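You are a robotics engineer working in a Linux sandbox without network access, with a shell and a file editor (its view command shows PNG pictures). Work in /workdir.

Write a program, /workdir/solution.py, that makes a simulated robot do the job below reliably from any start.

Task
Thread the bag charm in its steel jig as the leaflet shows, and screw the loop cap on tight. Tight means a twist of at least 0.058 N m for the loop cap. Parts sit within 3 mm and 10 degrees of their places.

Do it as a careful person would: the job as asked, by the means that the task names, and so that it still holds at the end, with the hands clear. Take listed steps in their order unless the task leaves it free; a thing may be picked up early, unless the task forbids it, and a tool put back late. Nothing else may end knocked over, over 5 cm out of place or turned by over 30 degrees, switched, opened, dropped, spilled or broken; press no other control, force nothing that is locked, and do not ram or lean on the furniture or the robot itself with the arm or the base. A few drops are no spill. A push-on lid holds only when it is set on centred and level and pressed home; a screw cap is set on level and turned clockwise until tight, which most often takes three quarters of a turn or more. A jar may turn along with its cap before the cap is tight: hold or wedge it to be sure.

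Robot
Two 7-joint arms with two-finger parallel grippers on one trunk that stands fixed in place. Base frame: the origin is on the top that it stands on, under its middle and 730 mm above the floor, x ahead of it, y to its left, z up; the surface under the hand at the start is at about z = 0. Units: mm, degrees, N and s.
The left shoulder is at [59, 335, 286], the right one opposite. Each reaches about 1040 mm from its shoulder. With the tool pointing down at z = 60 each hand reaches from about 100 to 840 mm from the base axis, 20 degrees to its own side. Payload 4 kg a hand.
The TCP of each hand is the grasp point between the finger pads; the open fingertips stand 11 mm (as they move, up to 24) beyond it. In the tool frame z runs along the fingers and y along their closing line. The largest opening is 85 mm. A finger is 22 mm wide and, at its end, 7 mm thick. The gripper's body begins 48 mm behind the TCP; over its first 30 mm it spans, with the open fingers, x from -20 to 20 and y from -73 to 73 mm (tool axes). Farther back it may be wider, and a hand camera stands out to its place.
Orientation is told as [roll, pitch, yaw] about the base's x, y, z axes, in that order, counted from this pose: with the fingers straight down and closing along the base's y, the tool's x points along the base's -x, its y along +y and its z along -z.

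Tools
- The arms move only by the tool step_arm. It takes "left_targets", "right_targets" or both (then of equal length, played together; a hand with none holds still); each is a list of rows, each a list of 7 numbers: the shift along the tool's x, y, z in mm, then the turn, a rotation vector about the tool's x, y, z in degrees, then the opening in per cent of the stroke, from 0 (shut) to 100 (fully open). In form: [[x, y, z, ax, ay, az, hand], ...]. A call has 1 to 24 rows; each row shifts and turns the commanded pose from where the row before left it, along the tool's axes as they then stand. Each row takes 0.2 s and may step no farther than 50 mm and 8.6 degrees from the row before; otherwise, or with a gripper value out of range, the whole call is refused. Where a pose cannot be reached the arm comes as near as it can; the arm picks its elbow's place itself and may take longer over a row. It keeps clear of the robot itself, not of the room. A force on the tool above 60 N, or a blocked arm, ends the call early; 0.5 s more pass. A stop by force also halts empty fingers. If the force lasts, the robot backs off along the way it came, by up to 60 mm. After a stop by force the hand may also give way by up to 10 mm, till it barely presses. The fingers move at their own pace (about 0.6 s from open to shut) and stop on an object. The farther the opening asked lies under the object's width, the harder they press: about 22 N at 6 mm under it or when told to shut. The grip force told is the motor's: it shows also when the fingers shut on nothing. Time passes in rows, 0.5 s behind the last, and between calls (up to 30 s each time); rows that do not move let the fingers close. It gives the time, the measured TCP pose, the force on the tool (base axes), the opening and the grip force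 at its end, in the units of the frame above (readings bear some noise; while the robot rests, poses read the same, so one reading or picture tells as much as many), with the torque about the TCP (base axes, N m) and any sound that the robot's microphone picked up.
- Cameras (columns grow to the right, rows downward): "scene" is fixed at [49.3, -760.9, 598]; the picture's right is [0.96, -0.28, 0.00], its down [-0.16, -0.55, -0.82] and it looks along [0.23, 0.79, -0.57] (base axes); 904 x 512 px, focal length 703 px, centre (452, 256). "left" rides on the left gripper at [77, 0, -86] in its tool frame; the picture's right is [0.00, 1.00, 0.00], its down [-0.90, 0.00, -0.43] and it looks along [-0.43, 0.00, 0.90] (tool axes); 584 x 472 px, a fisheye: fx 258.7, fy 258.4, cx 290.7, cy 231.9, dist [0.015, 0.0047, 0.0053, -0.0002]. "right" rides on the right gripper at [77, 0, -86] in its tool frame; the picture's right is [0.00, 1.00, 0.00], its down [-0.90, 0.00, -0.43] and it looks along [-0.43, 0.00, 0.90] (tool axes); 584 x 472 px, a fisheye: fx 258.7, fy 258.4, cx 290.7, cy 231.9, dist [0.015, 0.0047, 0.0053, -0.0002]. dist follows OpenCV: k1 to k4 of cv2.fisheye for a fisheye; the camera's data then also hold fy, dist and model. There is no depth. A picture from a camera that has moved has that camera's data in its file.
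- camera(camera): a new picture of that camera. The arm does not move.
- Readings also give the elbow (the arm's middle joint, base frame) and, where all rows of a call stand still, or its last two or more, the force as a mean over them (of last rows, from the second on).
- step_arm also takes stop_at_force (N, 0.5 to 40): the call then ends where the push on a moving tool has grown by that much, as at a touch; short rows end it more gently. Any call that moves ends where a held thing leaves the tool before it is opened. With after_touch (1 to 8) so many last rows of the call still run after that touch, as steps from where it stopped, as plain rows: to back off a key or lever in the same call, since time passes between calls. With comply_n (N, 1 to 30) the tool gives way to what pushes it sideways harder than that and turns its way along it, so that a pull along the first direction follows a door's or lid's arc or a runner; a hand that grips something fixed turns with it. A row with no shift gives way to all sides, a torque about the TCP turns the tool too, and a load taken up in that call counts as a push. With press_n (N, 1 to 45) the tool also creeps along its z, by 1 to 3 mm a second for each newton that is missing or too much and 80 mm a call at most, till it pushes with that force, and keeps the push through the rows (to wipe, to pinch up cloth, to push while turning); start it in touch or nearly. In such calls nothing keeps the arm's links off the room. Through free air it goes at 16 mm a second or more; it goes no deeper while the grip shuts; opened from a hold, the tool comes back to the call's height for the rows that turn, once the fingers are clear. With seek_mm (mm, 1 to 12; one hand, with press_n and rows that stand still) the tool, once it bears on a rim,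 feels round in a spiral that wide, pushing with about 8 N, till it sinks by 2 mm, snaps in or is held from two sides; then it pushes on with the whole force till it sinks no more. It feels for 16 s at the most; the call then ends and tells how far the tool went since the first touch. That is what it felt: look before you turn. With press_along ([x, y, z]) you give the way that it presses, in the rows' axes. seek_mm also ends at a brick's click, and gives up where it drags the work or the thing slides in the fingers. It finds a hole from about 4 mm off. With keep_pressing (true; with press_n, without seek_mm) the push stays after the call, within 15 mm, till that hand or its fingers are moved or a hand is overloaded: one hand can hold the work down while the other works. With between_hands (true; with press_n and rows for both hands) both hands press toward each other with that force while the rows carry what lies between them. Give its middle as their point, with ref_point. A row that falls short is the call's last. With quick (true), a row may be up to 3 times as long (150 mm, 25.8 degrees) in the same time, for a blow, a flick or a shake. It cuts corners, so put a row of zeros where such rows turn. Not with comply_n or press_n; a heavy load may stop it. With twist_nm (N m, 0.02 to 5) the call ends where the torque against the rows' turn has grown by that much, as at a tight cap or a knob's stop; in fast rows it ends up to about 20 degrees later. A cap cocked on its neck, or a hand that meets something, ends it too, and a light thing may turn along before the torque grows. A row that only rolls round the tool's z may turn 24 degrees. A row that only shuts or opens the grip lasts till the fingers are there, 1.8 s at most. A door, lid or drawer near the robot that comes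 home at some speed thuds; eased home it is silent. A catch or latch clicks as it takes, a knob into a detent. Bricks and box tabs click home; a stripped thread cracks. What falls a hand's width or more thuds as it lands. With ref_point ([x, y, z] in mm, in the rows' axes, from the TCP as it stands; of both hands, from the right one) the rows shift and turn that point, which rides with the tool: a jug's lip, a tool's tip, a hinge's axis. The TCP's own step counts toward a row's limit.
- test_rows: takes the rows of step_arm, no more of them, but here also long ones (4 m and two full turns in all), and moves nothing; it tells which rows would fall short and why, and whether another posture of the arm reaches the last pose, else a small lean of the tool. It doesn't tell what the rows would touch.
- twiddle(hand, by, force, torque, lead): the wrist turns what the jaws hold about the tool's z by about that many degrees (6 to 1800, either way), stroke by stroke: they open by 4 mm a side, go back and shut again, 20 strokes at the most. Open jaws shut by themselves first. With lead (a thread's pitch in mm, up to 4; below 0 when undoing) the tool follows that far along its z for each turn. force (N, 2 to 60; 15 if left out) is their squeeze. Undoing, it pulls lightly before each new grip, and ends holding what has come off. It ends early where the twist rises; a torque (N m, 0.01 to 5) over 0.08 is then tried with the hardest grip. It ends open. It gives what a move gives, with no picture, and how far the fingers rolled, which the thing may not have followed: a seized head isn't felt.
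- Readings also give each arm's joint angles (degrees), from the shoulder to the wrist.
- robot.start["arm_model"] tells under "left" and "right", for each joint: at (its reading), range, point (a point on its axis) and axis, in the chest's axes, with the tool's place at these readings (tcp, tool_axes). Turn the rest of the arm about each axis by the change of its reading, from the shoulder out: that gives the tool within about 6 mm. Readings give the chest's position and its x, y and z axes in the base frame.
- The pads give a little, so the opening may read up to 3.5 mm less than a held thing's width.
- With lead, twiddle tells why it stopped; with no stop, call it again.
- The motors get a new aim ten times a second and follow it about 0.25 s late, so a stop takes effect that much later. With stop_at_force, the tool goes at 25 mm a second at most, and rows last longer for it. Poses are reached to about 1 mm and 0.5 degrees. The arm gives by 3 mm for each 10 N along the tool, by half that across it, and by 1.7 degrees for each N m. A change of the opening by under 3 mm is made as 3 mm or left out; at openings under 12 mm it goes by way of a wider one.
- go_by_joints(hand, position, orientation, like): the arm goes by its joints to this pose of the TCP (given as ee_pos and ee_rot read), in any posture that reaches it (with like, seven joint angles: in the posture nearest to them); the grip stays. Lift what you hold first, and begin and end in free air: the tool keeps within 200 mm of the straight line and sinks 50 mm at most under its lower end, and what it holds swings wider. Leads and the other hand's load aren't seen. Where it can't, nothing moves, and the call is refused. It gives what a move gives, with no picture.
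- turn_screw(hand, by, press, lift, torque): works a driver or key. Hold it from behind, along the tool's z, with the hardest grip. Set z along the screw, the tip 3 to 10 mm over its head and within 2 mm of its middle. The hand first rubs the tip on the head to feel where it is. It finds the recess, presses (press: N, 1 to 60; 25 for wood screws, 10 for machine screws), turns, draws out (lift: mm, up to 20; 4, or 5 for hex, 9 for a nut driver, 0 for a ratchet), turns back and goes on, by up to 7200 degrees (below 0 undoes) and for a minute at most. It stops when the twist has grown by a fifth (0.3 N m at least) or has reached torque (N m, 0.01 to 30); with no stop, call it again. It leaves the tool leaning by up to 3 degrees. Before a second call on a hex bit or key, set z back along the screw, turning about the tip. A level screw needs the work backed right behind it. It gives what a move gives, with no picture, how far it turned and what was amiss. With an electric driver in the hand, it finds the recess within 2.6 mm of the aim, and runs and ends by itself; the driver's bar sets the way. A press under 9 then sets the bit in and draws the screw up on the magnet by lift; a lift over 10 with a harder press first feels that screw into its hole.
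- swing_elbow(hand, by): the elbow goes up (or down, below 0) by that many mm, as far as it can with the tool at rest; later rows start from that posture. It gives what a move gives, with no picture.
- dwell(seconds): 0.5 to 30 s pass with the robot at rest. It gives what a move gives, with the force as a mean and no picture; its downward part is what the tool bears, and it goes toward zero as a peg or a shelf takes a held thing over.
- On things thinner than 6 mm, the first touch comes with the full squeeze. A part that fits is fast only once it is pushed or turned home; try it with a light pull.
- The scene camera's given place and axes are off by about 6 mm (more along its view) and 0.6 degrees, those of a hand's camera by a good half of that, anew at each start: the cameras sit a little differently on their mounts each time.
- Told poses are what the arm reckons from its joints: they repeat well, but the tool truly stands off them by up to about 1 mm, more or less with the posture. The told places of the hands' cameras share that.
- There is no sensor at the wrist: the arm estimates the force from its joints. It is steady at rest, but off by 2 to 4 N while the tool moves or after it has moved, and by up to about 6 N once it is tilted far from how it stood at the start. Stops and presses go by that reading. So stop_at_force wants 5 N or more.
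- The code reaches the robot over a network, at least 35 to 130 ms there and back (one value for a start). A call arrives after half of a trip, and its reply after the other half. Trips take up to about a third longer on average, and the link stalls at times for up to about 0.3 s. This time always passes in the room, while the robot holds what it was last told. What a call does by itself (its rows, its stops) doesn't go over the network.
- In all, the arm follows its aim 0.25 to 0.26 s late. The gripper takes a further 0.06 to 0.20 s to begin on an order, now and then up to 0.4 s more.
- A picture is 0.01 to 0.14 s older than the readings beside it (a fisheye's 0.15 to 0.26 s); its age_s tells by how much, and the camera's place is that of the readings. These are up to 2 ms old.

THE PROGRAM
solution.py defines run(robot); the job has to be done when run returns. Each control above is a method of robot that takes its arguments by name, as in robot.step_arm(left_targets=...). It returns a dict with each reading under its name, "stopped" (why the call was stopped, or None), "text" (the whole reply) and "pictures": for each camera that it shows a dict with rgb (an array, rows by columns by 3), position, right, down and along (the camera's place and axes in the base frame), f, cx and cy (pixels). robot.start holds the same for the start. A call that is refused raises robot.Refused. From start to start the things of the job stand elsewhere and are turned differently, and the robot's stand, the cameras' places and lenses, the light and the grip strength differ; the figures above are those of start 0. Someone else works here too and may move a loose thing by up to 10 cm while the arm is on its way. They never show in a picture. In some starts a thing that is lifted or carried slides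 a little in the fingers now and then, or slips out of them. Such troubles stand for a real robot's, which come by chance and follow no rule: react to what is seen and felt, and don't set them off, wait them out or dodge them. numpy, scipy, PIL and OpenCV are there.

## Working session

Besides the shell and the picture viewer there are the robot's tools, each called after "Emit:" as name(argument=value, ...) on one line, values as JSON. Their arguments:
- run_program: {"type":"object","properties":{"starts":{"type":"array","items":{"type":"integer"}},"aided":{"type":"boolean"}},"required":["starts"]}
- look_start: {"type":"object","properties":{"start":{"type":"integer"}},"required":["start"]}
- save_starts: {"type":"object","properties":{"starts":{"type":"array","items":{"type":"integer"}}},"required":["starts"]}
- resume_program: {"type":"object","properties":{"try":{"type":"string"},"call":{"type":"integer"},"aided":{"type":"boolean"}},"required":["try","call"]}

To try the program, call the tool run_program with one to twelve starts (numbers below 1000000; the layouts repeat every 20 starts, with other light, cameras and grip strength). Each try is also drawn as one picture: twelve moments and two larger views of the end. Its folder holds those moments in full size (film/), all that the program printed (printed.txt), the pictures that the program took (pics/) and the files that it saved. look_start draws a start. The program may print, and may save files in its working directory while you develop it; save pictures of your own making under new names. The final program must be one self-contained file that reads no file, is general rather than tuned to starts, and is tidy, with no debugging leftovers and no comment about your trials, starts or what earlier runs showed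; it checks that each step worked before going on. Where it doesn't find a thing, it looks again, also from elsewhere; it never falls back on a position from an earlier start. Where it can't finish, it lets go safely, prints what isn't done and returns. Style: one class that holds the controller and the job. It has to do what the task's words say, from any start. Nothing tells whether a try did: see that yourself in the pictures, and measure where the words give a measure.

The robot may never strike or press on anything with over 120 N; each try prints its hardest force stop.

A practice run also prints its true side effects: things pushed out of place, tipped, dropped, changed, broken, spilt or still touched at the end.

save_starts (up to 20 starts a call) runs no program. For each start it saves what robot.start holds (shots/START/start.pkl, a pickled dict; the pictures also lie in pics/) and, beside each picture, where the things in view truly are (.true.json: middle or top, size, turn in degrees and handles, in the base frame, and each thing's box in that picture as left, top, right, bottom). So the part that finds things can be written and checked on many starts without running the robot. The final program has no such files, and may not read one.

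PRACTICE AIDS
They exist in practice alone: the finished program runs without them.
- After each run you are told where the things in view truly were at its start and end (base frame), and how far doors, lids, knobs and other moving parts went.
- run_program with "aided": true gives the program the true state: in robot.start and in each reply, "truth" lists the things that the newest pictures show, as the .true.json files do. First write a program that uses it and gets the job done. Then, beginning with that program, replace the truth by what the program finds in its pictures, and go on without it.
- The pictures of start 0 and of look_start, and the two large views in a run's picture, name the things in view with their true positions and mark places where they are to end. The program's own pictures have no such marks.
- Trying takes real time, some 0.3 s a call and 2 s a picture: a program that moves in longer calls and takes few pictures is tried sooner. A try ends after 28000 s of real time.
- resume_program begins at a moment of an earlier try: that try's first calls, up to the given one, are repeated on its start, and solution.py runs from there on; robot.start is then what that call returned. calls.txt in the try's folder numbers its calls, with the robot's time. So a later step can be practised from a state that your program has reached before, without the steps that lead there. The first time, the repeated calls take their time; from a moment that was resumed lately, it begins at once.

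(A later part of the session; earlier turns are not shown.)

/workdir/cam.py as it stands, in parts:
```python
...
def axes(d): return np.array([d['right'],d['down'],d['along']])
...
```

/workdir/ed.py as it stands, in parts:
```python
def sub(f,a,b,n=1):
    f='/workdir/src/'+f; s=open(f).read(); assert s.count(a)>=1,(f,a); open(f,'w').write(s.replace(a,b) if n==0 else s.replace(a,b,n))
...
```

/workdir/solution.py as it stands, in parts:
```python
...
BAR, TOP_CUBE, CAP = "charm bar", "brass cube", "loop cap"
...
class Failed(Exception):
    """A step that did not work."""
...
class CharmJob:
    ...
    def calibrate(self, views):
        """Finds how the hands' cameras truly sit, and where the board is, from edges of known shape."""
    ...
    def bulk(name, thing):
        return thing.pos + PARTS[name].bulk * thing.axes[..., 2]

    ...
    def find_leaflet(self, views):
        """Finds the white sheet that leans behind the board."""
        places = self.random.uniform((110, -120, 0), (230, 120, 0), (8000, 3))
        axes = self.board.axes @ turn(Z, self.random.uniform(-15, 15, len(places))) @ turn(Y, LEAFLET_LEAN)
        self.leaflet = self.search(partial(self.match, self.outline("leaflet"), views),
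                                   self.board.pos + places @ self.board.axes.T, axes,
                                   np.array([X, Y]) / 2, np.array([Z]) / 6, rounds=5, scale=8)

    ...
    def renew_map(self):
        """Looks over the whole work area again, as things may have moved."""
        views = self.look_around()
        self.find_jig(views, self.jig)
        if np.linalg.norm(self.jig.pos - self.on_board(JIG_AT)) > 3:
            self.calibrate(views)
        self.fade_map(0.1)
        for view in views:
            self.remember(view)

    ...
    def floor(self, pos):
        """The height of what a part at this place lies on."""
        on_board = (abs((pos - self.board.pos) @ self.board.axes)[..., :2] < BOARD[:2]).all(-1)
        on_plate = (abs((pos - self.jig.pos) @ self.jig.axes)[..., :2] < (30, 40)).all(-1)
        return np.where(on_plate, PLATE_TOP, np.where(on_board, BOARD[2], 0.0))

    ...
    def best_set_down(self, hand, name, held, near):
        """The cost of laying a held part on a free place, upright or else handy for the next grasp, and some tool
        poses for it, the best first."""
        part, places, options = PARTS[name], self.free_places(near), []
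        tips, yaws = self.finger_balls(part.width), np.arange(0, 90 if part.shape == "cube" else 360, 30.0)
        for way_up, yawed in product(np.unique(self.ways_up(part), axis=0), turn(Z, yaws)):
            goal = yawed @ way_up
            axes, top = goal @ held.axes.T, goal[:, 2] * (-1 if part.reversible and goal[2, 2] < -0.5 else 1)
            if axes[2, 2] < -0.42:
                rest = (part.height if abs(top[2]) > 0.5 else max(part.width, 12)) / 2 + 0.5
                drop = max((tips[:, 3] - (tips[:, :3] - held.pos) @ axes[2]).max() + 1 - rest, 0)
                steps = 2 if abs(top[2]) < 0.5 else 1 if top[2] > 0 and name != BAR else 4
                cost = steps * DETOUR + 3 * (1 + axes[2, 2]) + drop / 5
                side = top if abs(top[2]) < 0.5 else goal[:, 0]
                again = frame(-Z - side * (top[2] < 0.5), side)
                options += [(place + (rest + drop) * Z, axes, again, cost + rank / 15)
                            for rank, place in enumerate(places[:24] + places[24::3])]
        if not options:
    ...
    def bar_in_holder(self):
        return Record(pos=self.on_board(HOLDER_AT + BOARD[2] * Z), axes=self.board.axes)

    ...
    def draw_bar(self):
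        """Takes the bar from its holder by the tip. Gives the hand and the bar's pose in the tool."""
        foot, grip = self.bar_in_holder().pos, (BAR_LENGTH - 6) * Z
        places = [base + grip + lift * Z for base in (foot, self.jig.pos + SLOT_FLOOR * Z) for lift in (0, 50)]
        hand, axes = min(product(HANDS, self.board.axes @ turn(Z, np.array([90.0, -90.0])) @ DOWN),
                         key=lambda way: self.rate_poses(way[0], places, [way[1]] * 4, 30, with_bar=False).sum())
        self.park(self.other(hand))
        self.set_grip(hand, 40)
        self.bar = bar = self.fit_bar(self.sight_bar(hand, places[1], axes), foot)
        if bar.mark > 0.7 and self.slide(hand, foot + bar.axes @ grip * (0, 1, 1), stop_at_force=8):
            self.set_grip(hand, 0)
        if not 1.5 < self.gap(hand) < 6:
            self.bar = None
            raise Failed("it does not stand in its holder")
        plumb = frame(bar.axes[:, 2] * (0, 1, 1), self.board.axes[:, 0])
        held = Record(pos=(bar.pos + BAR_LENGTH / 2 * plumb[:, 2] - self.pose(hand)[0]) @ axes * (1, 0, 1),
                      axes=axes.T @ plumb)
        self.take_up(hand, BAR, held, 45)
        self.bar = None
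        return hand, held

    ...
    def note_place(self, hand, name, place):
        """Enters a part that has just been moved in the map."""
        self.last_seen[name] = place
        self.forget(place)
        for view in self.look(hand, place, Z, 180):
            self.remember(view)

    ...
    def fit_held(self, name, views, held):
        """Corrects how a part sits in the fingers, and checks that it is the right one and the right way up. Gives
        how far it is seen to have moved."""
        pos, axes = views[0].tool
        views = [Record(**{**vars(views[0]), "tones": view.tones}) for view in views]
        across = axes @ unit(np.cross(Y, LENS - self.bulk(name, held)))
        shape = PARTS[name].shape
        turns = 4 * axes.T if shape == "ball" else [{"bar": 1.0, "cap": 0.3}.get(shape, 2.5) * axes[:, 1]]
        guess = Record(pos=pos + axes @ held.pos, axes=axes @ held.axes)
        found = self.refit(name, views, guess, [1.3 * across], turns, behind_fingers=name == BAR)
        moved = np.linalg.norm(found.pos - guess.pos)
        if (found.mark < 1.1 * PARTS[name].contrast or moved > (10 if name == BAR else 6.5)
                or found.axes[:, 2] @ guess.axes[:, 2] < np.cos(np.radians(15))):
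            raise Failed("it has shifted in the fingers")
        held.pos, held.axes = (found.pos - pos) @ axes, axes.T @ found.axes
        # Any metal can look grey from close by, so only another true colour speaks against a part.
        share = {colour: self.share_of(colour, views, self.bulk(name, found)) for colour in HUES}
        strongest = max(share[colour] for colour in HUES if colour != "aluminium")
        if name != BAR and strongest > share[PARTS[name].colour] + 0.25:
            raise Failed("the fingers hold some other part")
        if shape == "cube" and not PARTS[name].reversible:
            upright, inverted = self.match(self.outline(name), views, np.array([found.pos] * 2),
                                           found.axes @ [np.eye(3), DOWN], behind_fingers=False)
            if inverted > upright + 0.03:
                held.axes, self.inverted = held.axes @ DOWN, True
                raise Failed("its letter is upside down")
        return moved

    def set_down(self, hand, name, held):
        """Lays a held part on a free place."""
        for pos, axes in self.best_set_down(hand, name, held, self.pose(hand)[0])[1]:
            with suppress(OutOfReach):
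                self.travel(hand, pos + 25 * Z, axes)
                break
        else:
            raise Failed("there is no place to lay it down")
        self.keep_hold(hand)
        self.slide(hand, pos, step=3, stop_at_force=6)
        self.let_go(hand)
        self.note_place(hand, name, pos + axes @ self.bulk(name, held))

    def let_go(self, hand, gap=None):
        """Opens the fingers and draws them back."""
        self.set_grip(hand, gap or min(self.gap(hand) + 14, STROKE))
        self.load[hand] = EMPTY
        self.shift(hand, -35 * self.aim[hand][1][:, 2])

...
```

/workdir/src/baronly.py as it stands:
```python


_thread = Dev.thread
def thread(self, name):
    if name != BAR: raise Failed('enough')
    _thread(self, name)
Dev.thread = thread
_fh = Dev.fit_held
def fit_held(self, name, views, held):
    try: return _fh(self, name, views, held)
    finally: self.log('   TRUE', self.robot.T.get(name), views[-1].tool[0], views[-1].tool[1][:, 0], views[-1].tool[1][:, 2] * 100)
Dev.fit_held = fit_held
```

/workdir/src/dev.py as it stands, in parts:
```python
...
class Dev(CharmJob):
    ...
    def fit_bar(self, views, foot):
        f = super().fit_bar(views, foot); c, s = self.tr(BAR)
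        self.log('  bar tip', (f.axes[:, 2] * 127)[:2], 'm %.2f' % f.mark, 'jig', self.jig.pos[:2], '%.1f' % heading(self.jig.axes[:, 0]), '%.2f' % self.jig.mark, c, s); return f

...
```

Emit:
run_program(starts=[170,1,2,3,4,5,6,7], aided=true)

```text
start 170: the program ran to its end; ended at 152 s after 59 calls; force stops 0; side effects: none; picture: runs/057_start170/film.png
truly, at the start (base frame, mm): charm bar middle [428.0, 166.0, 72.0], turned -90.0 degrees; wooden bead middle [452.0, 51.0, 17.0], turned 93.0 degrees; aluminium cube middle [215.0, 130.0, 7.0], turned -50.0 degrees; copper cube middle [244.0, -187.0, 7.0], turned -119.0 degrees; brass cube middle [424.0, -119.0, 16.0], turned -55.0 degrees; pink bead middle [414.0, -8.0, 14.0], turned 60.0 degrees; teal bead middle [374.0, 160.0, 17.0], turned -46.0 degrees; loop cap middle [260.0, 194.0, 16.0], turned -17.0 degrees; white bead middle [356.0, -114.0, 14.0], turned -90.0 degrees; purple bead middle [294.0, -54.0, 17.0], turned -90.0 degrees; beading jig middle [336.0, 41.0, 23.0], turned -90.0 degrees; black work board middle [356.0, 41.0, 12.0], turned -90.0 degrees; leaflet middle [605.0, 47.0, 133.0], turned -97.0 degrees
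truly, at the end (base frame, mm): charm bar middle [336.0, 41.0, 84.0], turned -90.0 degrees; wooden bead middle [452.0, 51.0, 17.0], turned 93.0 degrees; aluminium cube middle [215.0, 130.0, 7.0], turned -50.0 degrees; copper cube middle [244.0, -187.0, 7.0], turned -119.0 degrees; brass cube middle [424.0, -119.0, 16.0], turned -55.0 degrees; pink bead middle [414.0, -8.0, 14.0], turned 60.0 degrees; teal bead middle [374.0, 160.0, 17.0], turned -46.0 degrees; loop cap middle [260.0, 194.0, 16.0], turned -17.0 degrees

start 1: the program ran to its end; ended at 162 s after 63 calls; force stops 0; side effects: none; picture: runs/057_start1/film.png
truly, at the start (base frame, mm): charm bar middle [328.0, 116.0, 72.0], turned -90.0 degrees; wooden bead middle [92.0, 93.0, 8.0], turned -48.0 degrees; aluminium cube middle [186.0, 226.0, 7.0], turned 134.0 degrees; copper cube middle [266.0, 168.0, 16.0], turned -124.0 degrees; brass cube middle [92.0, -27.0, 7.0], turned 78.0 degrees; pink bead middle [56.0, -226.0, 5.0], turned 33.0 degrees; teal bead middle [45.0, 117.0, 8.0], turned -112.0 degrees; loop cap middle [292.0, 69.0, 16.0], turned -68.0 degrees; leaflet middle [499.0, -6.0, 133.0], turned -90.0 degrees; beading jig middle [236.0, -9.0, 23.0], turned -90.0 degrees; black work board middle [256.0, -9.0, 12.0], turned -90.0 degrees; purple bead middle [194.0, -104.0, 17.0], turned -90.0 degrees; white bead middle [256.0, -164.0, 14.0], turned -90.0 degrees
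truly, at the end (base frame, mm): charm bar middle [236.0, -9.0, 84.0], turned -90.0 degrees; wooden bead middle [92.0, 93.0, 8.0], turned -48.0 degrees; aluminium cube middle [186.0, 226.0, 7.0], turned 134.0 degrees; copper cube middle [266.0, 168.0, 16.0], turned -124.0 degrees; brass cube middle [92.0, -27.0, 7.0], turned 78.0 degrees; pink bead middle [56.0, -226.0, 5.0], turned 33.0 degrees; teal bead middle [45.0, 117.0, 8.0], turned -112.0 degrees; loop cap middle [292.0, 69.0, 16.0], turned -68.0 degrees

start 2: the program ran to its end; ended at 156 s after 63 calls; force stops 0; side effects: none; picture: runs/057_start2/film.png
truly, at the start (base frame, mm): charm bar middle [378.0, 216.0, 72.0], turned -90.0 degrees; wooden bead middle [280.0, -140.0, 9.0], turned -177.0 degrees; aluminium cube middle [293.0, 353.0, 7.0], turned -4.0 degrees; copper cube middle [178.0, -59.0, 7.0], turned -75.0 degrees; brass cube middle [113.0, 96.0, 7.0], turned -15.0 degrees; pink bead middle [251.0, 373.0, 5.0], turned -9.0 degrees; teal bead middle [281.0, 268.0, 17.0], turned -80.0 degrees; loop cap middle [362.0, 101.0, 16.0], turned 104.0 degrees; leaflet middle [570.0, 65.0, 133.0], turned -88.0 degrees; beading jig middle [286.0, 91.0, 23.0], turned -90.0 degrees; black work board middle [306.0, 91.0, 12.0], turned -90.0 degrees; purple bead middle [244.0, -4.0, 17.0], turned -90.0 degrees; white bead middle [306.0, -64.0, 14.0], turned -90.0 degrees
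truly, at the end (base frame, mm): charm bar middle [286.0, 91.0, 84.0], turned -90.0 degrees; wooden bead middle [280.0, -140.0, 9.0], turned -177.0 degrees; aluminium cube middle [293.0, 353.0, 7.0], turned -4.0 degrees; copper cube middle [178.0, -59.0, 7.0], turned -75.0 degrees; brass cube middle [113.0, 96.0, 7.0], turned -15.0 degrees; pink bead middle [251.0, 373.0, 5.0], turned -9.0 degrees; teal bead middle [281.0, 268.0, 17.0], turned -80.0 degrees; loop cap middle [362.0, 101.0, 16.0], turned 104.0 degrees

start 3: the program ran to its end; ended at 163 s after 63 calls; force stops 0; side effects: none; picture: runs/057_start3/film.png
truly, at the start (base frame, mm): charm bar middle [428.0, 116.0, 72.0], turned -90.0 degrees; wooden bead middle [173.0, -9.0, 8.0], turned 91.0 degrees; aluminium cube middle [298.0, -209.0, 7.0], turned -114.0 degrees; copper cube middle [107.0, -132.0, 7.0], turned -104.0 degrees; brass cube middle [201.0, 71.0, 7.0], turned 153.0 degrees; pink bead middle [393.0, -193.0, 14.0], turned 89.0 degrees; teal bead middle [270.0, 229.0, 8.0], turned -62.0 degrees; loop cap middle [441.0, 63.0, 16.0], turned -165.0 degrees; white bead middle [356.0, -164.0, 14.0], turned -90.0 degrees; leaflet middle [609.0, 8.0, 133.0], turned -96.0 degrees; purple bead middle [294.0, -104.0, 17.0], turned -90.0 degrees; beading jig middle [336.0, -9.0, 23.0], turned -90.0 degrees; black work board middle [356.0, -9.0, 12.0], turned -90.0 degrees; blue cloth middle [451.0, -468.0, 16.0], its own corners [[498.0, -569.0, 5.0], [446.0, -472.0, 1.0], [360.0, -358.0, 1.0], [518.0, -488.0, 1.0]], 26% lying open
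truly, at the end (base frame, mm): charm bar middle [336.0, -9.0, 84.0], turned -90.0 degrees; wooden bead middle [173.0, -9.0, 8.0], turned 91.0 degrees; aluminium cube middle [298.0, -209.0, 7.0], turned -114.0 degrees; copper cube middle [107.0, -132.0, 7.0], turned -104.0 degrees; brass cube middle [201.0, 71.0, 7.0], turned 153.0 degrees; pink bead middle [393.0, -193.0, 14.0], turned 89.0 degrees; teal bead middle [270.0, 229.0, 8.0], turned -62.0 degrees; loop cap middle [441.0, 63.0, 16.0], turned -165.0 degrees

start 4: the program ran to its end; ended at 160 s after 63 calls; force stops 0; side effects: none; picture: runs/057_start4/film.png
truly, at the start (base frame, mm): charm bar middle [428.0, 116.0, 72.0], turned -90.0 degrees; wooden bead middle [237.0, 174.0, 9.0], turned 36.0 degrees; aluminium cube middle [274.0, -69.0, 16.0], turned 166.0 degrees; copper cube middle [204.0, -92.0, 7.0], turned 75.0 degrees; brass cube middle [233.0, 131.0, 7.0], turned -170.0 degrees; pink bead middle [334.0, 99.0, 14.0], turned -172.0 degrees; teal bead middle [508.0, -173.0, 8.0], turned 96.0 degrees; loop cap middle [384.0, -127.0, 16.0], turned -80.0 degrees; white bead middle [356.0, -164.0, 14.0], turned -90.0 degrees; leaflet middle [622.0, 15.0, 133.0], turned -89.0 degrees; blue cloth middle [451.0, -468.0, 16.0], its own corners [[498.0, -569.0, 5.0], [446.0, -472.0, 1.0], [360.0, -358.0, 1.0], [518.0, -488.0, 1.0]], 26% lying open; purple bead middle [294.0, -104.0, 17.0], turned -90.0 degrees; beading jig middle [336.0, -9.0, 23.0], turned -90.0 degrees; black work board middle [356.0, -9.0, 12.0], turned -90.0 degrees
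truly, at the end (base frame, mm): charm bar middle [336.0, -9.0, 84.0], turned -90.0 degrees; wooden bead middle [237.0, 174.0, 9.0], turned 36.0 degrees; aluminium cube middle [274.0, -69.0, 16.0], turned 166.0 degrees; copper cube middle [204.0, -92.0, 7.0], turned 75.0 degrees; brass cube middle [233.0, 131.0, 7.0], turned -170.0 degrees; pink bead middle [334.0, 99.0, 14.0], turned -172.0 degrees; teal bead middle [508.0, -173.0, 8.0], turned 96.0 degrees; loop cap middle [384.0, -127.0, 16.0], turned -80.0 degrees

start 5: the program ran to its end; ended at 164 s after 66 calls; force stops 0; side effects: none; picture: runs/057_start5/film.png
truly, at the start (base frame, mm): charm bar middle [378.0, 166.0, 72.0], turned -90.0 degrees; wooden bead middle [158.0, -22.0, 8.0], turned 124.0 degrees; aluminium cube middle [252.0, 293.0, 7.0], turned 41.0 degrees; copper cube middle [373.0, 43.0, 16.0], turned -136.0 degrees; brass cube middle [385.0, -132.0, 16.0], turned -63.0 degrees; pink bead middle [103.0, 198.0, 5.0], turned 16.0 degrees; teal bead middle [109.0, 61.0, 8.0], turned -22.0 degrees; loop cap middle [205.0, -166.0, 7.0], turned 92.0 degrees; leaflet middle [569.0, 30.0, 133.0], turned -91.0 degrees; beading jig middle [286.0, 41.0, 23.0], turned -90.0 degrees; white bead middle [306.0, -114.0, 14.0], turned -90.0 degrees; black work board middle [306.0, 41.0, 12.0], turned -90.0 degrees; purple bead middle [244.0, -54.0, 17.0], turned -90.0 degrees
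truly, at the end (base frame, mm): charm bar middle [286.0, 41.0, 84.0], turned -90.0 degrees; wooden bead middle [158.0, -22.0, 8.0], turned 124.0 degrees; aluminium cube middle [252.0, 293.0, 7.0], turned 41.0 degrees; copper cube middle [373.0, 43.0, 16.0], turned -136.0 degrees; brass cube middle [385.0, -132.0, 16.0], turned -63.0 degrees; pink bead middle [103.0, 198.0, 5.0], turned 16.0 degrees; teal bead middle [109.0, 61.0, 8.0], turned -22.0 degrees; loop cap middle [205.0, -166.0, 7.0], turned 92.0 degrees

start 6: the program ran to its end; ended at 717 s after 268 calls; force stops 0; side effects: none; picture: runs/057_start6/film.png
truly, at the start (base frame, mm): charm bar middle [328.0, 166.0, 72.0], turned -90.0 degrees; wooden bead middle [329.0, 34.0, 17.0], turned -129.0 degrees; aluminium cube middle [67.0, -112.0, 7.0], turned -9.0 degrees; copper cube middle [220.0, 305.0, 7.0], turned -71.0 degrees; brass cube middle [78.0, 85.0, 7.0], turned -148.0 degrees; pink bead middle [347.0, 237.0, 10.0], turned -159.0 degrees; teal bead middle [276.0, -59.0, 17.0], turned -151.0 degrees; loop cap middle [324.0, -139.0, 16.0], turned 31.0 degrees; leaflet middle [509.0, 88.0, 133.0], turned -86.0 degrees; white bead middle [256.0, -114.0, 14.0], turned -90.0 degrees; purple bead middle [194.0, -54.0, 17.0], turned -90.0 degrees; beading jig middle [236.0, 41.0, 23.0], turned -90.0 degrees; black work board middle [256.0, 41.0, 12.0], turned -90.0 degrees; blue cloth middle [351.0, -418.0, 16.0], its own corners [[398.0, -519.0, 5.0], [346.0, -422.0, 1.0], [260.0, -308.0, 1.0], [418.0, -438.0, 1.0]], 26% lying open
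truly, at the end (base frame, mm): charm bar middle [236.0, 41.0, 84.0], turned 90.0 degrees; wooden bead middle [333.0, 38.0, 18.0], turned -115.0 degrees; aluminium cube middle [67.0, -112.0, 7.0], turned -9.0 degrees; copper cube middle [220.0, 305.0, 7.0], turned -71.0 degrees; brass cube middle [78.0, 85.0, 7.0], turned -148.0 degrees; pink bead middle [347.0, 237.0, 10.0], turned -159.0 degrees; teal bead middle [276.0, -59.0, 17.0], turned -151.0 degrees; loop cap middle [324.0, -140.0, 16.0], turned 31.0 degrees

start 7: the program ran to its end; ended at 136 s after 64 calls; force stops 0; side effects: none; picture: runs/057_start7/film.png
truly, at the start (base frame, mm): charm bar middle [278.0, 166.0, 72.0], turned -90.0 degrees; wooden bead middle [311.0, -201.0, 8.0], turned 72.0 degrees; aluminium cube middle [81.0, 77.0, 7.0], turned -117.0 degrees; copper cube middle [103.0, -91.0, 16.0], turned 70.0 degrees; brass cube middle [119.0, 42.0, 16.0], turned -58.0 degrees; pink bead middle [132.0, 260.0, 5.0], turned 98.0 degrees; teal bead middle [284.0, -106.0, 17.0], turned -141.0 degrees; loop cap middle [274.0, 74.0, 16.0], turned -1.0 degrees; leaflet middle [451.0, 75.0, 133.0], turned -85.0 degrees; white bead middle [206.0, -114.0, 14.0], turned -90.0 degrees; beading jig middle [186.0, 41.0, 23.0], turned -90.0 degrees; black work board middle [206.0, 41.0, 12.0], turned -90.0 degrees; purple bead middle [144.0, -54.0, 17.0], turned -90.0 degrees
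truly, at the end (base frame, mm): charm bar middle [186.0, 41.0, 84.0], turned -90.0 degrees; wooden bead middle [311.0, -201.0, 8.0], turned 72.0 degrees; aluminium cube middle [81.0, 77.0, 7.0], turned -117.0 degrees; copper cube middle [103.0, -91.0, 16.0], turned 70.0 degrees; brass cube middle [119.0, 42.0, 16.0], turned -58.0 degrees; pink bead middle [132.0, 260.0, 5.0], turned 98.0 degrees; teal bead middle [284.0, -106.0, 17.0], turned -141.0 degrees; loop cap middle [274.0, 74.0, 16.0], turned -1.0 degrees
```

```bash
cd /workdir && for s in 170 1 2 3 4 5 6 7; do echo "# $s"; sed -E 's/ +/ /g' runs/057_start$s/log.txt | grep -v "TRUE\|survey\|==\|Stopped\|END\|fit brass\|fit loop\|seated True" | cut -c1-220; done
```

```text
# 170
39 113 bar tip [-0.4 -0.1] m 1.10 jig [335.9 41.7] 0.1 1.40 [428. 166. 72.] T yaw -90 tilt 0
42 119 FAKE SLIDE 0
49 125 held [ 0.3 0. 57.3] -> [ 0.3 -0. 57.3] turn [ 0. -0.7 -0. ] m 1.19 true [ 1.2 -0.6 57.2] T yaw -90 tilt 0
51 132 pecks [ 0.3 -0.4 -11.1]
# 1
39 119 bar tip [-0.3 0.1] m 1.16 jig [235.4 -8.5] 0.2 1.46 [328. 116. 72.] T yaw -90 tilt 0
42 125 FAKE SLIDE 19
50 133 held [ 0.1 0. 38.6] -> [ 9. 0. 42.5] turn [-0. -0.1 0. ] m 1.20 true [ 1.7 -0.6 57.8] T yaw -89 tilt 0
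55 143 pecks [ 5.8 0. 14.9] [ -0. -0.1 -10.2]
# 2
39 114 bar tip [ 0.4 -0.4] m 1.21 jig [285.3 91.5] 0.0 1.55 [378. 216. 72.] T yaw -90 tilt 0
42 119 FAKE SLIDE 22
50 127 held [-0.5 0. 35.6] -> [ 8.1 -0. 39.6] turn [-0. -0.1 -0. ] m 1.25 true [-0. -0.6 58.1] T yaw -90 tilt 0
55 136 pecks [ 6.2 -0.7 18.1] [ -0.4 -0.1 -10. ]
# 3
39 119 bar tip [1. 0.8] m 1.34 jig [335.7 -9.6] 0.0 1.54 [428. 116. 72.] T yaw -90 tilt 0
42 124 FAKE SLIDE 13
50 132 held [-0.1 -0. 44.5] -> [ 3.8 0. 46.2] turn [-0. -0.4 0. ] m 1.27 true [ 0.2 -0.5 57.7] T yaw -90 tilt 0
55 142 pecks [ 6.2 -0.4 11.3] [ -0.2 -0.3 -10.7]
# 4
39 117 bar tip [-0.5 0.9] m 1.34 jig [336.3 -9.9] 0.2 1.52 [428. 116. 72.] T yaw -90 tilt 0
42 122 FAKE SLIDE 19
50 130 held [-0.2 0. 38.7] -> [ 8.4 -0. 42.5] turn [ 0. -0.8 0. ] m 1.32 true [-0.7 0.4 57.8] T yaw -90 tilt 0
55 139 pecks [ 5.8 -0.6 15.1] [-0.2 -1. -9.9]
# 5
39 116 bar tip [0. 0.5] m 1.18 jig [286.1 40.9] 0.1 1.40 [378. 166. 72.] T yaw -90 tilt 0
42 121 FAKE SLIDE 9
50 129 held [ 0.3 -0. 48.8] -> [ 5.5 -0. 51. ] turn [-0. -0.1 0. ] m 1.00 true [ 0.2 0.5 58. ] T yaw -90 tilt 0
55 139 pecks [ 6.6 -0.4 6.7] [ -0.2 0.4 -10.2]
# 6
39 119 bar tip [0.1 0.3] m 1.13 jig [236. 41.2] 0.2 1.38 [328. 166. 72.] T yaw -90 tilt 0
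42 125 FAKE SLIDE 22
50 133 held [ 0.1 -0. 35.3] -> [ 9.3 -0. 39.5] turn [-0. -0.2 0. ] m 1.02 true [ 0.7 0.2 57.5] T yaw -90 tilt 0
50 133 pecks
59 148 SETDOWN (array([288., 109., 72.]), 'T yaw -179 tilt 0') [ 0.1 -0. -1. ]
charm bar: it has shifted in the fingers
95 257 bar tip [ 1.7 -0.8] m 0.41 jig [235.9 41.1] 0.1 1.41 [288. 109. 72.] T yaw -179 tilt 0
charm bar: it does not stand in its holder
143 402 fit charm bar [137, 140, 143] [ 307.8 -120.5 51.9] m 0.98 tilt 31 yaw -146 err [ -2.2 -163.5 37.9] T yaw -160 tilt 93
143 402 shows locate True 
153 432 fit charm bar [147, 150, 153] [310.3 42.3 15.1] m 2.32 tilt 93 yaw 116 err [ 0.3 -0.7 1.1] T yaw -160 tilt 93
153 432 shows locate True 
153 432 plan 30.3 left seat [ 9.9 0. 22.9] z [-0.2 0.7 -0.7] gap 19.2 0.4s
154 441 plan 28.6 right seat [ 9.9 0. 22.9] z [-0.2 0.7 -0.7] gap 19.2 0.6s
158 449 hover [310.4 42.2 15.1] m 1.60 tilt 93 yaw 115 err [ 0.4 -0.8 1.1] T yaw -160 tilt 93
charm bar: something is in the way of the fingers
199 564 fit charm bar [191, 195, 199] [310.4 42.6 14.4] m 2.28 tilt 93 yaw 120 err [ 0.4 -0.4 0.4] T yaw -160 tilt 93
199 564 shows locate True 
199 564 plan 37.8 left seat [ 7. 0. 20.1] z [ 0. 0. -1.] gap 19.2 0.7s
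200 574 plan 36.7 right seat [ 9.3 0. 22.3] z [-0.2 0.7 -0.7] gap 19.2 1.2s
210 604 NUDGE [310.4 42.6 14.4] (array([312., 13., 14.]), 'T yaw 178 tilt 93')
220 628 fit charm bar [214, 217, 220] [312.7 13.6 14.8] m 2.26 tilt 93 yaw -116 err [0.7 0.6 0.8] T yaw 178 tilt 93
220 628 shows locate True 
220 628 plan 7.8 left seat [ 9. 0. 22.] z [ 0. 0.7 -0.7] gap 19.2 0.4s
221 637 plan 7.5 left seat [ 9. 0. 22.] z [ 0. 0.7 -0.7] gap 19.2 0.3s
225 643 hover [312. 13.7 14.8] m 1.77 tilt 93 yaw -115 err [0. 0.7 0.8] T yaw 178 tilt 93
237 664 held [ 8.8 -0. 21.5] -> [ 8.8 -0. 21.6] turn [ 0. -0.7 0. ] m 1.19 true [10.3 0.6 21.8] T yaw 95 tilt 1
249 679 held [ 9.7 -0. 20.8] -> [ 9.5 -0. 20.7] turn [-0. 0.2 0. ] m 1.06 true [10.1 0.2 21.4] T yaw 95 tilt 1
257 694 pecks [-1.3 0.3 -1.1] [-0.5 0.3 -0. ] [-0.9 -0.7 0.1] [ 0.3 -0.5 -10.3]
# 7
40 95 bar tip [ 0.5 -1.3] m 1.03 jig [186.3 41.9] 0.1 1.24 [278. 166. 72.] T yaw -90 tilt 0
43 100 FAKE SLIDE 13
51 108 held [-0.5 -0. 44.2] -> [ 6.7 0. 47.4] turn [ 0. -0.2 -0. ] m 1.03 true [-0.5 -0.2 57.4] T yaw -90 tilt 0
56 118 pecks [ 6. 0. 10.1] [ 0. -1.2 -10.1]
```

```bash
cd /workdir && python3 - <<'E'
from ed import *
sub(J,"moved > (10 if name == BAR else 6.5)","moved > (13 if name == BAR else 6.5)")
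sub(J,"""        self.calibrate(views)
        self.find_leaflet(views)
""","""        self.calibrate(views)
        self.bar = self.bar_in_holder()
        self.find_leaflet(views)
""")
sub(J,'''"""Takes the bar from its holder by the tip. Gives the hand and the bar's pose in the tool."""
        foot, grip = self.bar_in_holder().pos,''','''"""Takes the standing bar by the tip. Gives the hand and the bar's pose in the tool."""
        foot, grip = self.bar.pos,''')
sub(J,"self.bar = bar = self.fit_bar(","bar = self.fit_bar(")
sub(J,"it does not stand in its holder","it does not stand where it should")
sub(J,"""        self.let_go(hand)
        self.note_place(hand, name, pos + axes @ self.bulk(name, held))
""","""        self.let_go(hand)
        place = pos + axes @ self.bulk(name, held)
        if name == BAR and axes[2] @ held.axes[:, 2] > 0.9:
            self.bar = Record(pos=np.array([*place[:2], self.floor(place)]), axes=self.board.axes)
        self.note_place(hand, name, place)
""")
sub(P,"""            if axes[2, 2] < -0.42:
""","""            # A bar is only stood up with its tag turned as in the holder.
            if axes[2, 2] < -0.42 and (name != BAR or top[2] < 0.5 or abs(goal[0, 0]) > 0.9):
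""")
E
cat > src/slid.py <<'E'


_fh2 = Dev.fit_held
def fit_held(self, name, views, held):
    r = _fh2(self, name, views, held)
    if not getattr(self, 'faked', 0): self.faked = 1; raise Failed('FAKE shifted')
    return r
Dev.fit_held = fit_held
E
cat src/[0-4]*.py src/dev.py src/baronly.py src/slid.py > solution.py; python3 -m py_compile solution.py && echo ok; cat src/[0-5]*.py | awk 'length>120'; grep -n "self\.bar\b" src/[0-5]*.py
```

```text
ok
src/00_head.py:116:        self.board = self.jig = self.bar = self.leaflet = self.map = None
src/10_motion.py:120:        if self.bar and with_bar:
src/10_motion.py:121:            boxes += [(self.bar.pos, self.bar.axes, (-r, -r, 0), (r, r, z))
src/22_find.py:43:            self.bar = self.bar_in_jig()
src/22_find.py:73:        for radius, height in ((10, self.filled()), (3, BAR_LENGTH)) if self.bar else ():
src/22_find.py:75:            pixels = self.project(view, self.bar.pos + rings @ self.bar.axes.T)
src/40_job.py:17:        self.bar = self.bar_in_holder()
src/40_job.py:20:        self.bar = self.bar_in_holder()
src/40_job.py:106:        foot, grip = self.bar.pos, (BAR_LENGTH - 6) * Z
src/40_job.py:116:            self.bar = None
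src/40_job.py:122:        self.bar = None
src/40_job.py:220:            self.bar = Record(pos=np.array([*place[:2], self.floor(place)]), axes=self.board.axes)
src/40_job.py:322:        hand, held = self.draw_bar() if name == BAR and self.bar else self.fetch(name, mishaps)
src/40_job.py:333:                self.bar = self.bar or self.bar_in_holder()
src/40_job.py:336:        self.bar = self.bar_in_jig()
src/40_job.py:338:            self.bar = None if name == BAR else self.bar
```

Emit:
run_program(starts=[6,7,10,14], aided=true)

```text
start 6: the program ran to its end; ended at 304 s after 117 calls; force stops 0; side effects: none; picture: runs/058_start6/film.png
truly, at the start (base frame, mm): charm bar middle [328.0, 166.0, 72.0], turned -90.0 degrees; wooden bead middle [329.0, 34.0, 17.0], turned -129.0 degrees; aluminium cube middle [67.0, -112.0, 7.0], turned -9.0 degrees; copper cube middle [220.0, 305.0, 7.0], turned -71.0 degrees; brass cube middle [78.0, 85.0, 7.0], turned -148.0 degrees; pink bead middle [347.0, 237.0, 10.0], turned -159.0 degrees; teal bead middle [276.0, -59.0, 17.0], turned -151.0 degrees; loop cap middle [324.0, -139.0, 16.0], turned 31.0 degrees; leaflet middle [509.0, 88.0, 133.0], turned -86.0 degrees; white bead middle [256.0, -114.0, 14.0], turned -90.0 degrees; purple bead middle [194.0, -54.0, 17.0], turned -90.0 degrees; beading jig middle [236.0, 41.0, 23.0], turned -90.0 degrees; black work board middle [256.0, 41.0, 12.0], turned -90.0 degrees; blue cloth middle [351.0, -418.0, 16.0], its own corners [[398.0, -519.0, 5.0], [346.0, -422.0, 1.0], [260.0, -308.0, 1.0], [418.0, -438.0, 1.0]], 26% lying open
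truly, at the end (base frame, mm): charm bar middle [236.0, 41.0, 84.0], turned 90.0 degrees; wooden bead middle [329.0, 34.0, 17.0], turned -129.0 degrees; aluminium cube middle [67.0, -112.0, 7.0], turned -9.0 degrees; copper cube middle [220.0, 305.0, 7.0], turned -71.0 degrees; brass cube middle [78.0, 85.0, 7.0], turned -148.0 degrees; pink bead middle [347.0, 237.0, 10.0], turned -159.0 degrees; teal bead middle [276.0, -59.0, 17.0], turned -151.0 degrees; loop cap middle [324.0, -139.0, 16.0], turned 31.0 degrees

start 7: the program ran to its end; ended at 342 s after 167 calls; force stops 0; side effects: none; picture: runs/058_start7/film.png
truly, at the start (base frame, mm): charm bar middle [278.0, 166.0, 72.0], turned -90.0 degrees; wooden bead middle [311.0, -201.0, 8.0], turned 72.0 degrees; aluminium cube middle [81.0, 77.0, 7.0], turned -117.0 degrees; copper cube middle [103.0, -91.0, 16.0], turned 70.0 degrees; brass cube middle [119.0, 42.0, 16.0], turned -58.0 degrees; pink bead middle [132.0, 260.0, 5.0], turned 98.0 degrees; teal bead middle [284.0, -106.0, 17.0], turned -141.0 degrees; loop cap middle [274.0, 74.0, 16.0], turned -1.0 degrees; leaflet middle [451.0, 75.0, 133.0], turned -85.0 degrees; white bead middle [206.0, -114.0, 14.0], turned -90.0 degrees; beading jig middle [186.0, 41.0, 23.0], turned -90.0 degrees; black work board middle [206.0, 41.0, 12.0], turned -90.0 degrees; purple bead middle [144.0, -54.0, 17.0], turned -90.0 degrees
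truly, at the end (base frame, mm): charm bar middle [186.0, 41.0, 84.0], turned -90.0 degrees; wooden bead middle [311.0, -201.0, 8.0], turned 72.0 degrees; aluminium cube middle [81.0, 77.0, 7.0], turned -117.0 degrees; copper cube middle [103.0, -91.0, 16.0], turned 70.0 degrees; brass cube middle [119.0, 42.0, 16.0], turned -58.0 degrees; pink bead middle [132.0, 260.0, 5.0], turned 98.0 degrees; teal bead middle [284.0, -106.0, 17.0], turned -141.0 degrees; loop cap middle [274.0, 74.0, 16.0], turned -1.0 degrees

start 10: the program ran to its end; ended at 497 s after 187 calls; force stops 0; side effects: none; picture: runs/058_start10/film.png
truly, at the start (base frame, mm): charm bar middle [428.0, 166.0, 72.0], turned -90.0 degrees; wooden bead middle [452.0, 51.0, 17.0], turned 93.0 degrees; aluminium cube middle [215.0, 130.0, 7.0], turned -50.0 degrees; copper cube middle [244.0, -187.0, 7.0], turned -119.0 degrees; brass cube middle [424.0, -119.0, 16.0], turned -55.0 degrees; pink bead middle [414.0, -8.0, 14.0], turned 60.0 degrees; teal bead middle [374.0, 160.0, 17.0], turned -46.0 degrees; loop cap middle [260.0, 194.0, 16.0], turned -17.0 degrees; white bead middle [356.0, -114.0, 14.0], turned -90.0 degrees; leaflet middle [605.0, 47.0, 133.0], turned -97.0 degrees; purple bead middle [294.0, -54.0, 17.0], turned -90.0 degrees; beading jig middle [336.0, 41.0, 23.0], turned -90.0 degrees; black work board middle [356.0, 41.0, 12.0], turned -90.0 degrees; blue cloth middle [451.0, -418.0, 16.0], its own corners [[498.0, -519.0, 5.0], [446.0, -422.0, 1.0], [360.0, -308.0, 1.0], [518.0, -438.0, 1.0]], 26% lying open
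truly, at the end (base frame, mm): charm bar middle [336.0, 41.0, 84.0], turned 91.0 degrees; wooden bead middle [452.0, 51.0, 17.0], turned 93.0 degrees; aluminium cube middle [215.0, 130.0, 7.0], turned -50.0 degrees; copper cube middle [244.0, -187.0, 7.0], turned -119.0 degrees; brass cube middle [424.0, -119.0, 16.0], turned -55.0 degrees; pink bead middle [414.0, -8.0, 14.0], turned 60.0 degrees; teal bead middle [374.0, 160.0, 17.0], turned -46.0 degrees; loop cap middle [260.0, 194.0, 16.0], turned -17.0 degrees

start 14: the program ran to its end; ended at 252 s after 114 calls; force stops 0; side effects: none; picture: runs/058_start14/film.png
truly, at the start (base frame, mm): charm bar middle [278.0, 166.0, 72.0], turned -90.0 degrees; wooden bead middle [297.0, -93.0, 17.0], turned 140.0 degrees; aluminium cube middle [52.0, 112.0, 7.0], turned 73.0 degrees; copper cube middle [315.0, 53.0, 16.0], turned -158.0 degrees; brass cube middle [311.0, 155.0, 16.0], turned 136.0 degrees; pink bead middle [103.0, -9.0, 14.0], turned -109.0 degrees; teal bead middle [218.0, -55.0, 17.0], turned -130.0 degrees; loop cap middle [337.0, 215.0, 7.0], turned 10.0 degrees; leaflet middle [466.0, 88.0, 133.0], turned -91.0 degrees; black work board middle [206.0, 41.0, 12.0], turned -90.0 degrees; beading jig middle [186.0, 41.0, 23.0], turned -90.0 degrees; white bead middle [206.0, -114.0, 14.0], turned -90.0 degrees; purple bead middle [144.0, -54.0, 17.0], turned -90.0 degrees
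truly, at the end (base frame, mm): charm bar middle [186.0, 41.0, 84.0], turned 90.0 degrees; wooden bead middle [297.0, -93.0, 17.0], turned 140.0 degrees; aluminium cube middle [52.0, 112.0, 7.0], turned 73.0 degrees; copper cube middle [315.0, 53.0, 16.0], turned -158.0 degrees; brass cube middle [311.0, 155.0, 16.0], turned 136.0 degrees; pink bead middle [103.0, -9.0, 14.0], turned -109.0 degrees; teal bead middle [218.0, -55.0, 17.0], turned -130.0 degrees; loop cap middle [337.0, 215.0, 7.0], turned 10.0 degrees
```

```bash
cd /workdir && for s in 6 7 10 14; do echo "# $s"; sed -E 's/ +/ /g' runs/058_start$s/log.txt | grep -v "TRUE\|survey\|==\|Stopped\|END\|fit brass\|fit loop\|seated True" | cut -c1-330; done
```

```text
# 6
39 119 bar tip [-0.2 0.1] m 1.10 jig [236.1 41.1] 0.1 1.37 [328. 166. 72.] T yaw -90 tilt 0
49 132 held [ 0.2 -0. 57.3] -> [ 0.9 -0. 57.6] turn [-0. 0.4 -0. ] m 1.03 true [ 1. -0.4 57.1] T yaw -90 tilt 0
49 132 pecks
57 151 SETDOWN (array([288., 109., 72.]), 'T yaw 90 tilt 0') [-0. -0.1 -1. ]
charm bar: FAKE shifted
94 260 bar tip [-0.3 -0.9] m 1.29 jig [236. 41.2] 0.1 1.40 [288. 109. 72.] T yaw 90 tilt 0
104 273 held [-0.3 -0. 57.9] -> [-0.2 0. 58. ] turn [-0. 0.2 0. ] m 0.95 true [ 0.7 0.2 57.5] T yaw 90 tilt 0
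106 279 pecks [ 0. 0.1 -10.8]
# 7
40 96 bar tip [ 0.1 -0.5] m 1.12 jig [186.3 41.7] 0.1 1.24 [278. 166. 72.] T yaw -90 tilt 0
 STOP 43 step_arm stopped in row 6 (left hand): the held thing left the tool; the commanded pose is now the measured one
charm bar: the part has slipped from the fingers
81 185 bar tip [-2.5 -1. ] m 1.00 jig [186.2 41.9] 0.1 1.26 [276. 166. 72.] T yaw -90 tilt 1
91 198 held [-0.4 -0. 58.2] -> [ 1.8 0. 59.1] turn [0. 0.8 0. ] m 0.97 true [-0.4 0.9 58.6] T yaw -90 tilt 1
91 198 pecks
99 208 SETDOWN (array([238., -31., 72.]), 'T yaw -90 tilt 0') [ 0. 0.1 -1. ]
charm bar: FAKE shifted
136 292 bar tip [-0.1 3.5] m 1.05 jig [186.3 41.9] 0.2 1.26 [238. -31. 72.] T yaw -90 tilt 0
146 304 held [ 1.8 -0. 57.4] -> [ 2.4 -0. 57.7] turn [-0. 0.1 -0. ] m 0.98 true [ 0.7 0. 57.8] T yaw -90 tilt 2
157 317 held [ 2.4 -0. 57.1] -> [ 2.6 -0. 57.1] turn [-0. 0. -0.] m 1.04 true [ 0.7 -0.1 58. ] T yaw -90 tilt 1
159 324 pecks [ 0.1 0.5 -0.6] [ 0.3 0.6 -10.8]
# 10
39 114 bar tip [-0.7 0.3] m 1.12 jig [335.8 41. ] 0.2 1.37 [428. 166. 72.] T yaw -90 tilt 0
49 126 held [ 0. -0. 58.3] -> [-0.3 -0. 58.2] turn [ 0. -0.1 0. ] m 1.24 true [ 0.7 -0.2 58.9] T yaw -90 tilt 0
49 126 pecks
57 144 SETDOWN (array([449., 110., 12.]), 'T yaw 93 tilt 95') [-0. -0.1 -1. ]
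charm bar: FAKE shifted
93 246 bar tip [-3.9 -1.8] m 0.10 jig [335.7 41.1] 0.0 1.38 [449. 110. 12.] T yaw 93 tilt 95
charm bar: it does not stand where it should
131 359 fit charm bar [125, 128, 131] [449.2 110.7 13.8] m 1.83 tilt 95 yaw 176 err [0.2 0.7 1.8] T yaw 93 tilt 95
131 359 shows locate True 
131 359 plan 20.6 left seat [ 0. 0. 20.7] z [ 0. 0. -1.] gap 19.2 1.1s
132 370 plan 20.3 right seat [ 0. 0. 20.7] z [ 0. -0. -1.] gap 19.2 1.8s
136 381 hover [449.1 110.3 13.8] m 1.90 tilt 95 yaw 177 err [0.1 0.3 1.8] T yaw 93 tilt 95
149 405 SETDOWN (array([208., 219., 5.]), 'T yaw -30 tilt 93') [-0.1 -0.1 -1. ]
159 429 fit charm bar [153, 156, 159] [208.7 218.6 4.4] m 1.33 tilt 94 yaw 92 err [ 0.7 -0.4 -0.6] T yaw -30 tilt 93
159 429 shows locate True 
159 429 plan 10.4 left seat [ 8.9 0. 21.9] z [ 0.3 0.6 -0.7] gap 19.2 0.2s
160 437 plan 7.7 right seat [-8.9 0. 21.9] z [ 0.3 0.6 -0.7] gap 19.2 0.2s
165 448 hover [208.5 218.4 4.4] m 1.17 tilt 94 yaw 92 err [ 0.5 -0.6 -0.6] T yaw -30 tilt 93
 SLOW 171 73 deg 6.5 s cpu 0.0 stand 38 column 79 63 other 141 right [ 80. 27. 0. 111. 36. 19. -36.] [ 94. 40. 0. 111. 66. 56. 37.]
177 470 held [-8.6 0. 21.8] -> [-10.3 -0. 21.2] turn [-0. 0.2 0. ] m 2.22 true [-9.3 1.1 20.6] T yaw 91 tilt 1
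179 477 pecks [ 0.2 -0.4 -12.2]
# 14
40 96 bar tip [0.6 0.3] m 1.01 jig [186. 40.8] -0.1 1.39 [278. 166. 72.] T yaw -90 tilt 0
50 110 held [ 0.3 0. 57.3] -> [ 0.3 -0. 57.3] turn [ 0. 0.1 -0. ] m 0.98 true [-0.3 0.5 57.4] T yaw -90 tilt 0
50 110 pecks
58 128 SETDOWN (array([273., 1., 72.]), 'T yaw 90 tilt 0') [-0. -0.1 -1. ]
charm bar: FAKE shifted
94 215 bar tip [-0.6 0.2] m 1.15 jig [185.7 40.8] -0.0 1.37 [273. 1. 72.] T yaw 90 tilt 0
104 227 held [-0.1 0. 57.4] -> [-0. -0. 57.4] turn [-0. 0.3 -0. ] m 0.94 true [ 0.2 -0. 57.5] T yaw 90 tilt 0
106 234 pecks [ 0.3 0.7 -10.8]
```

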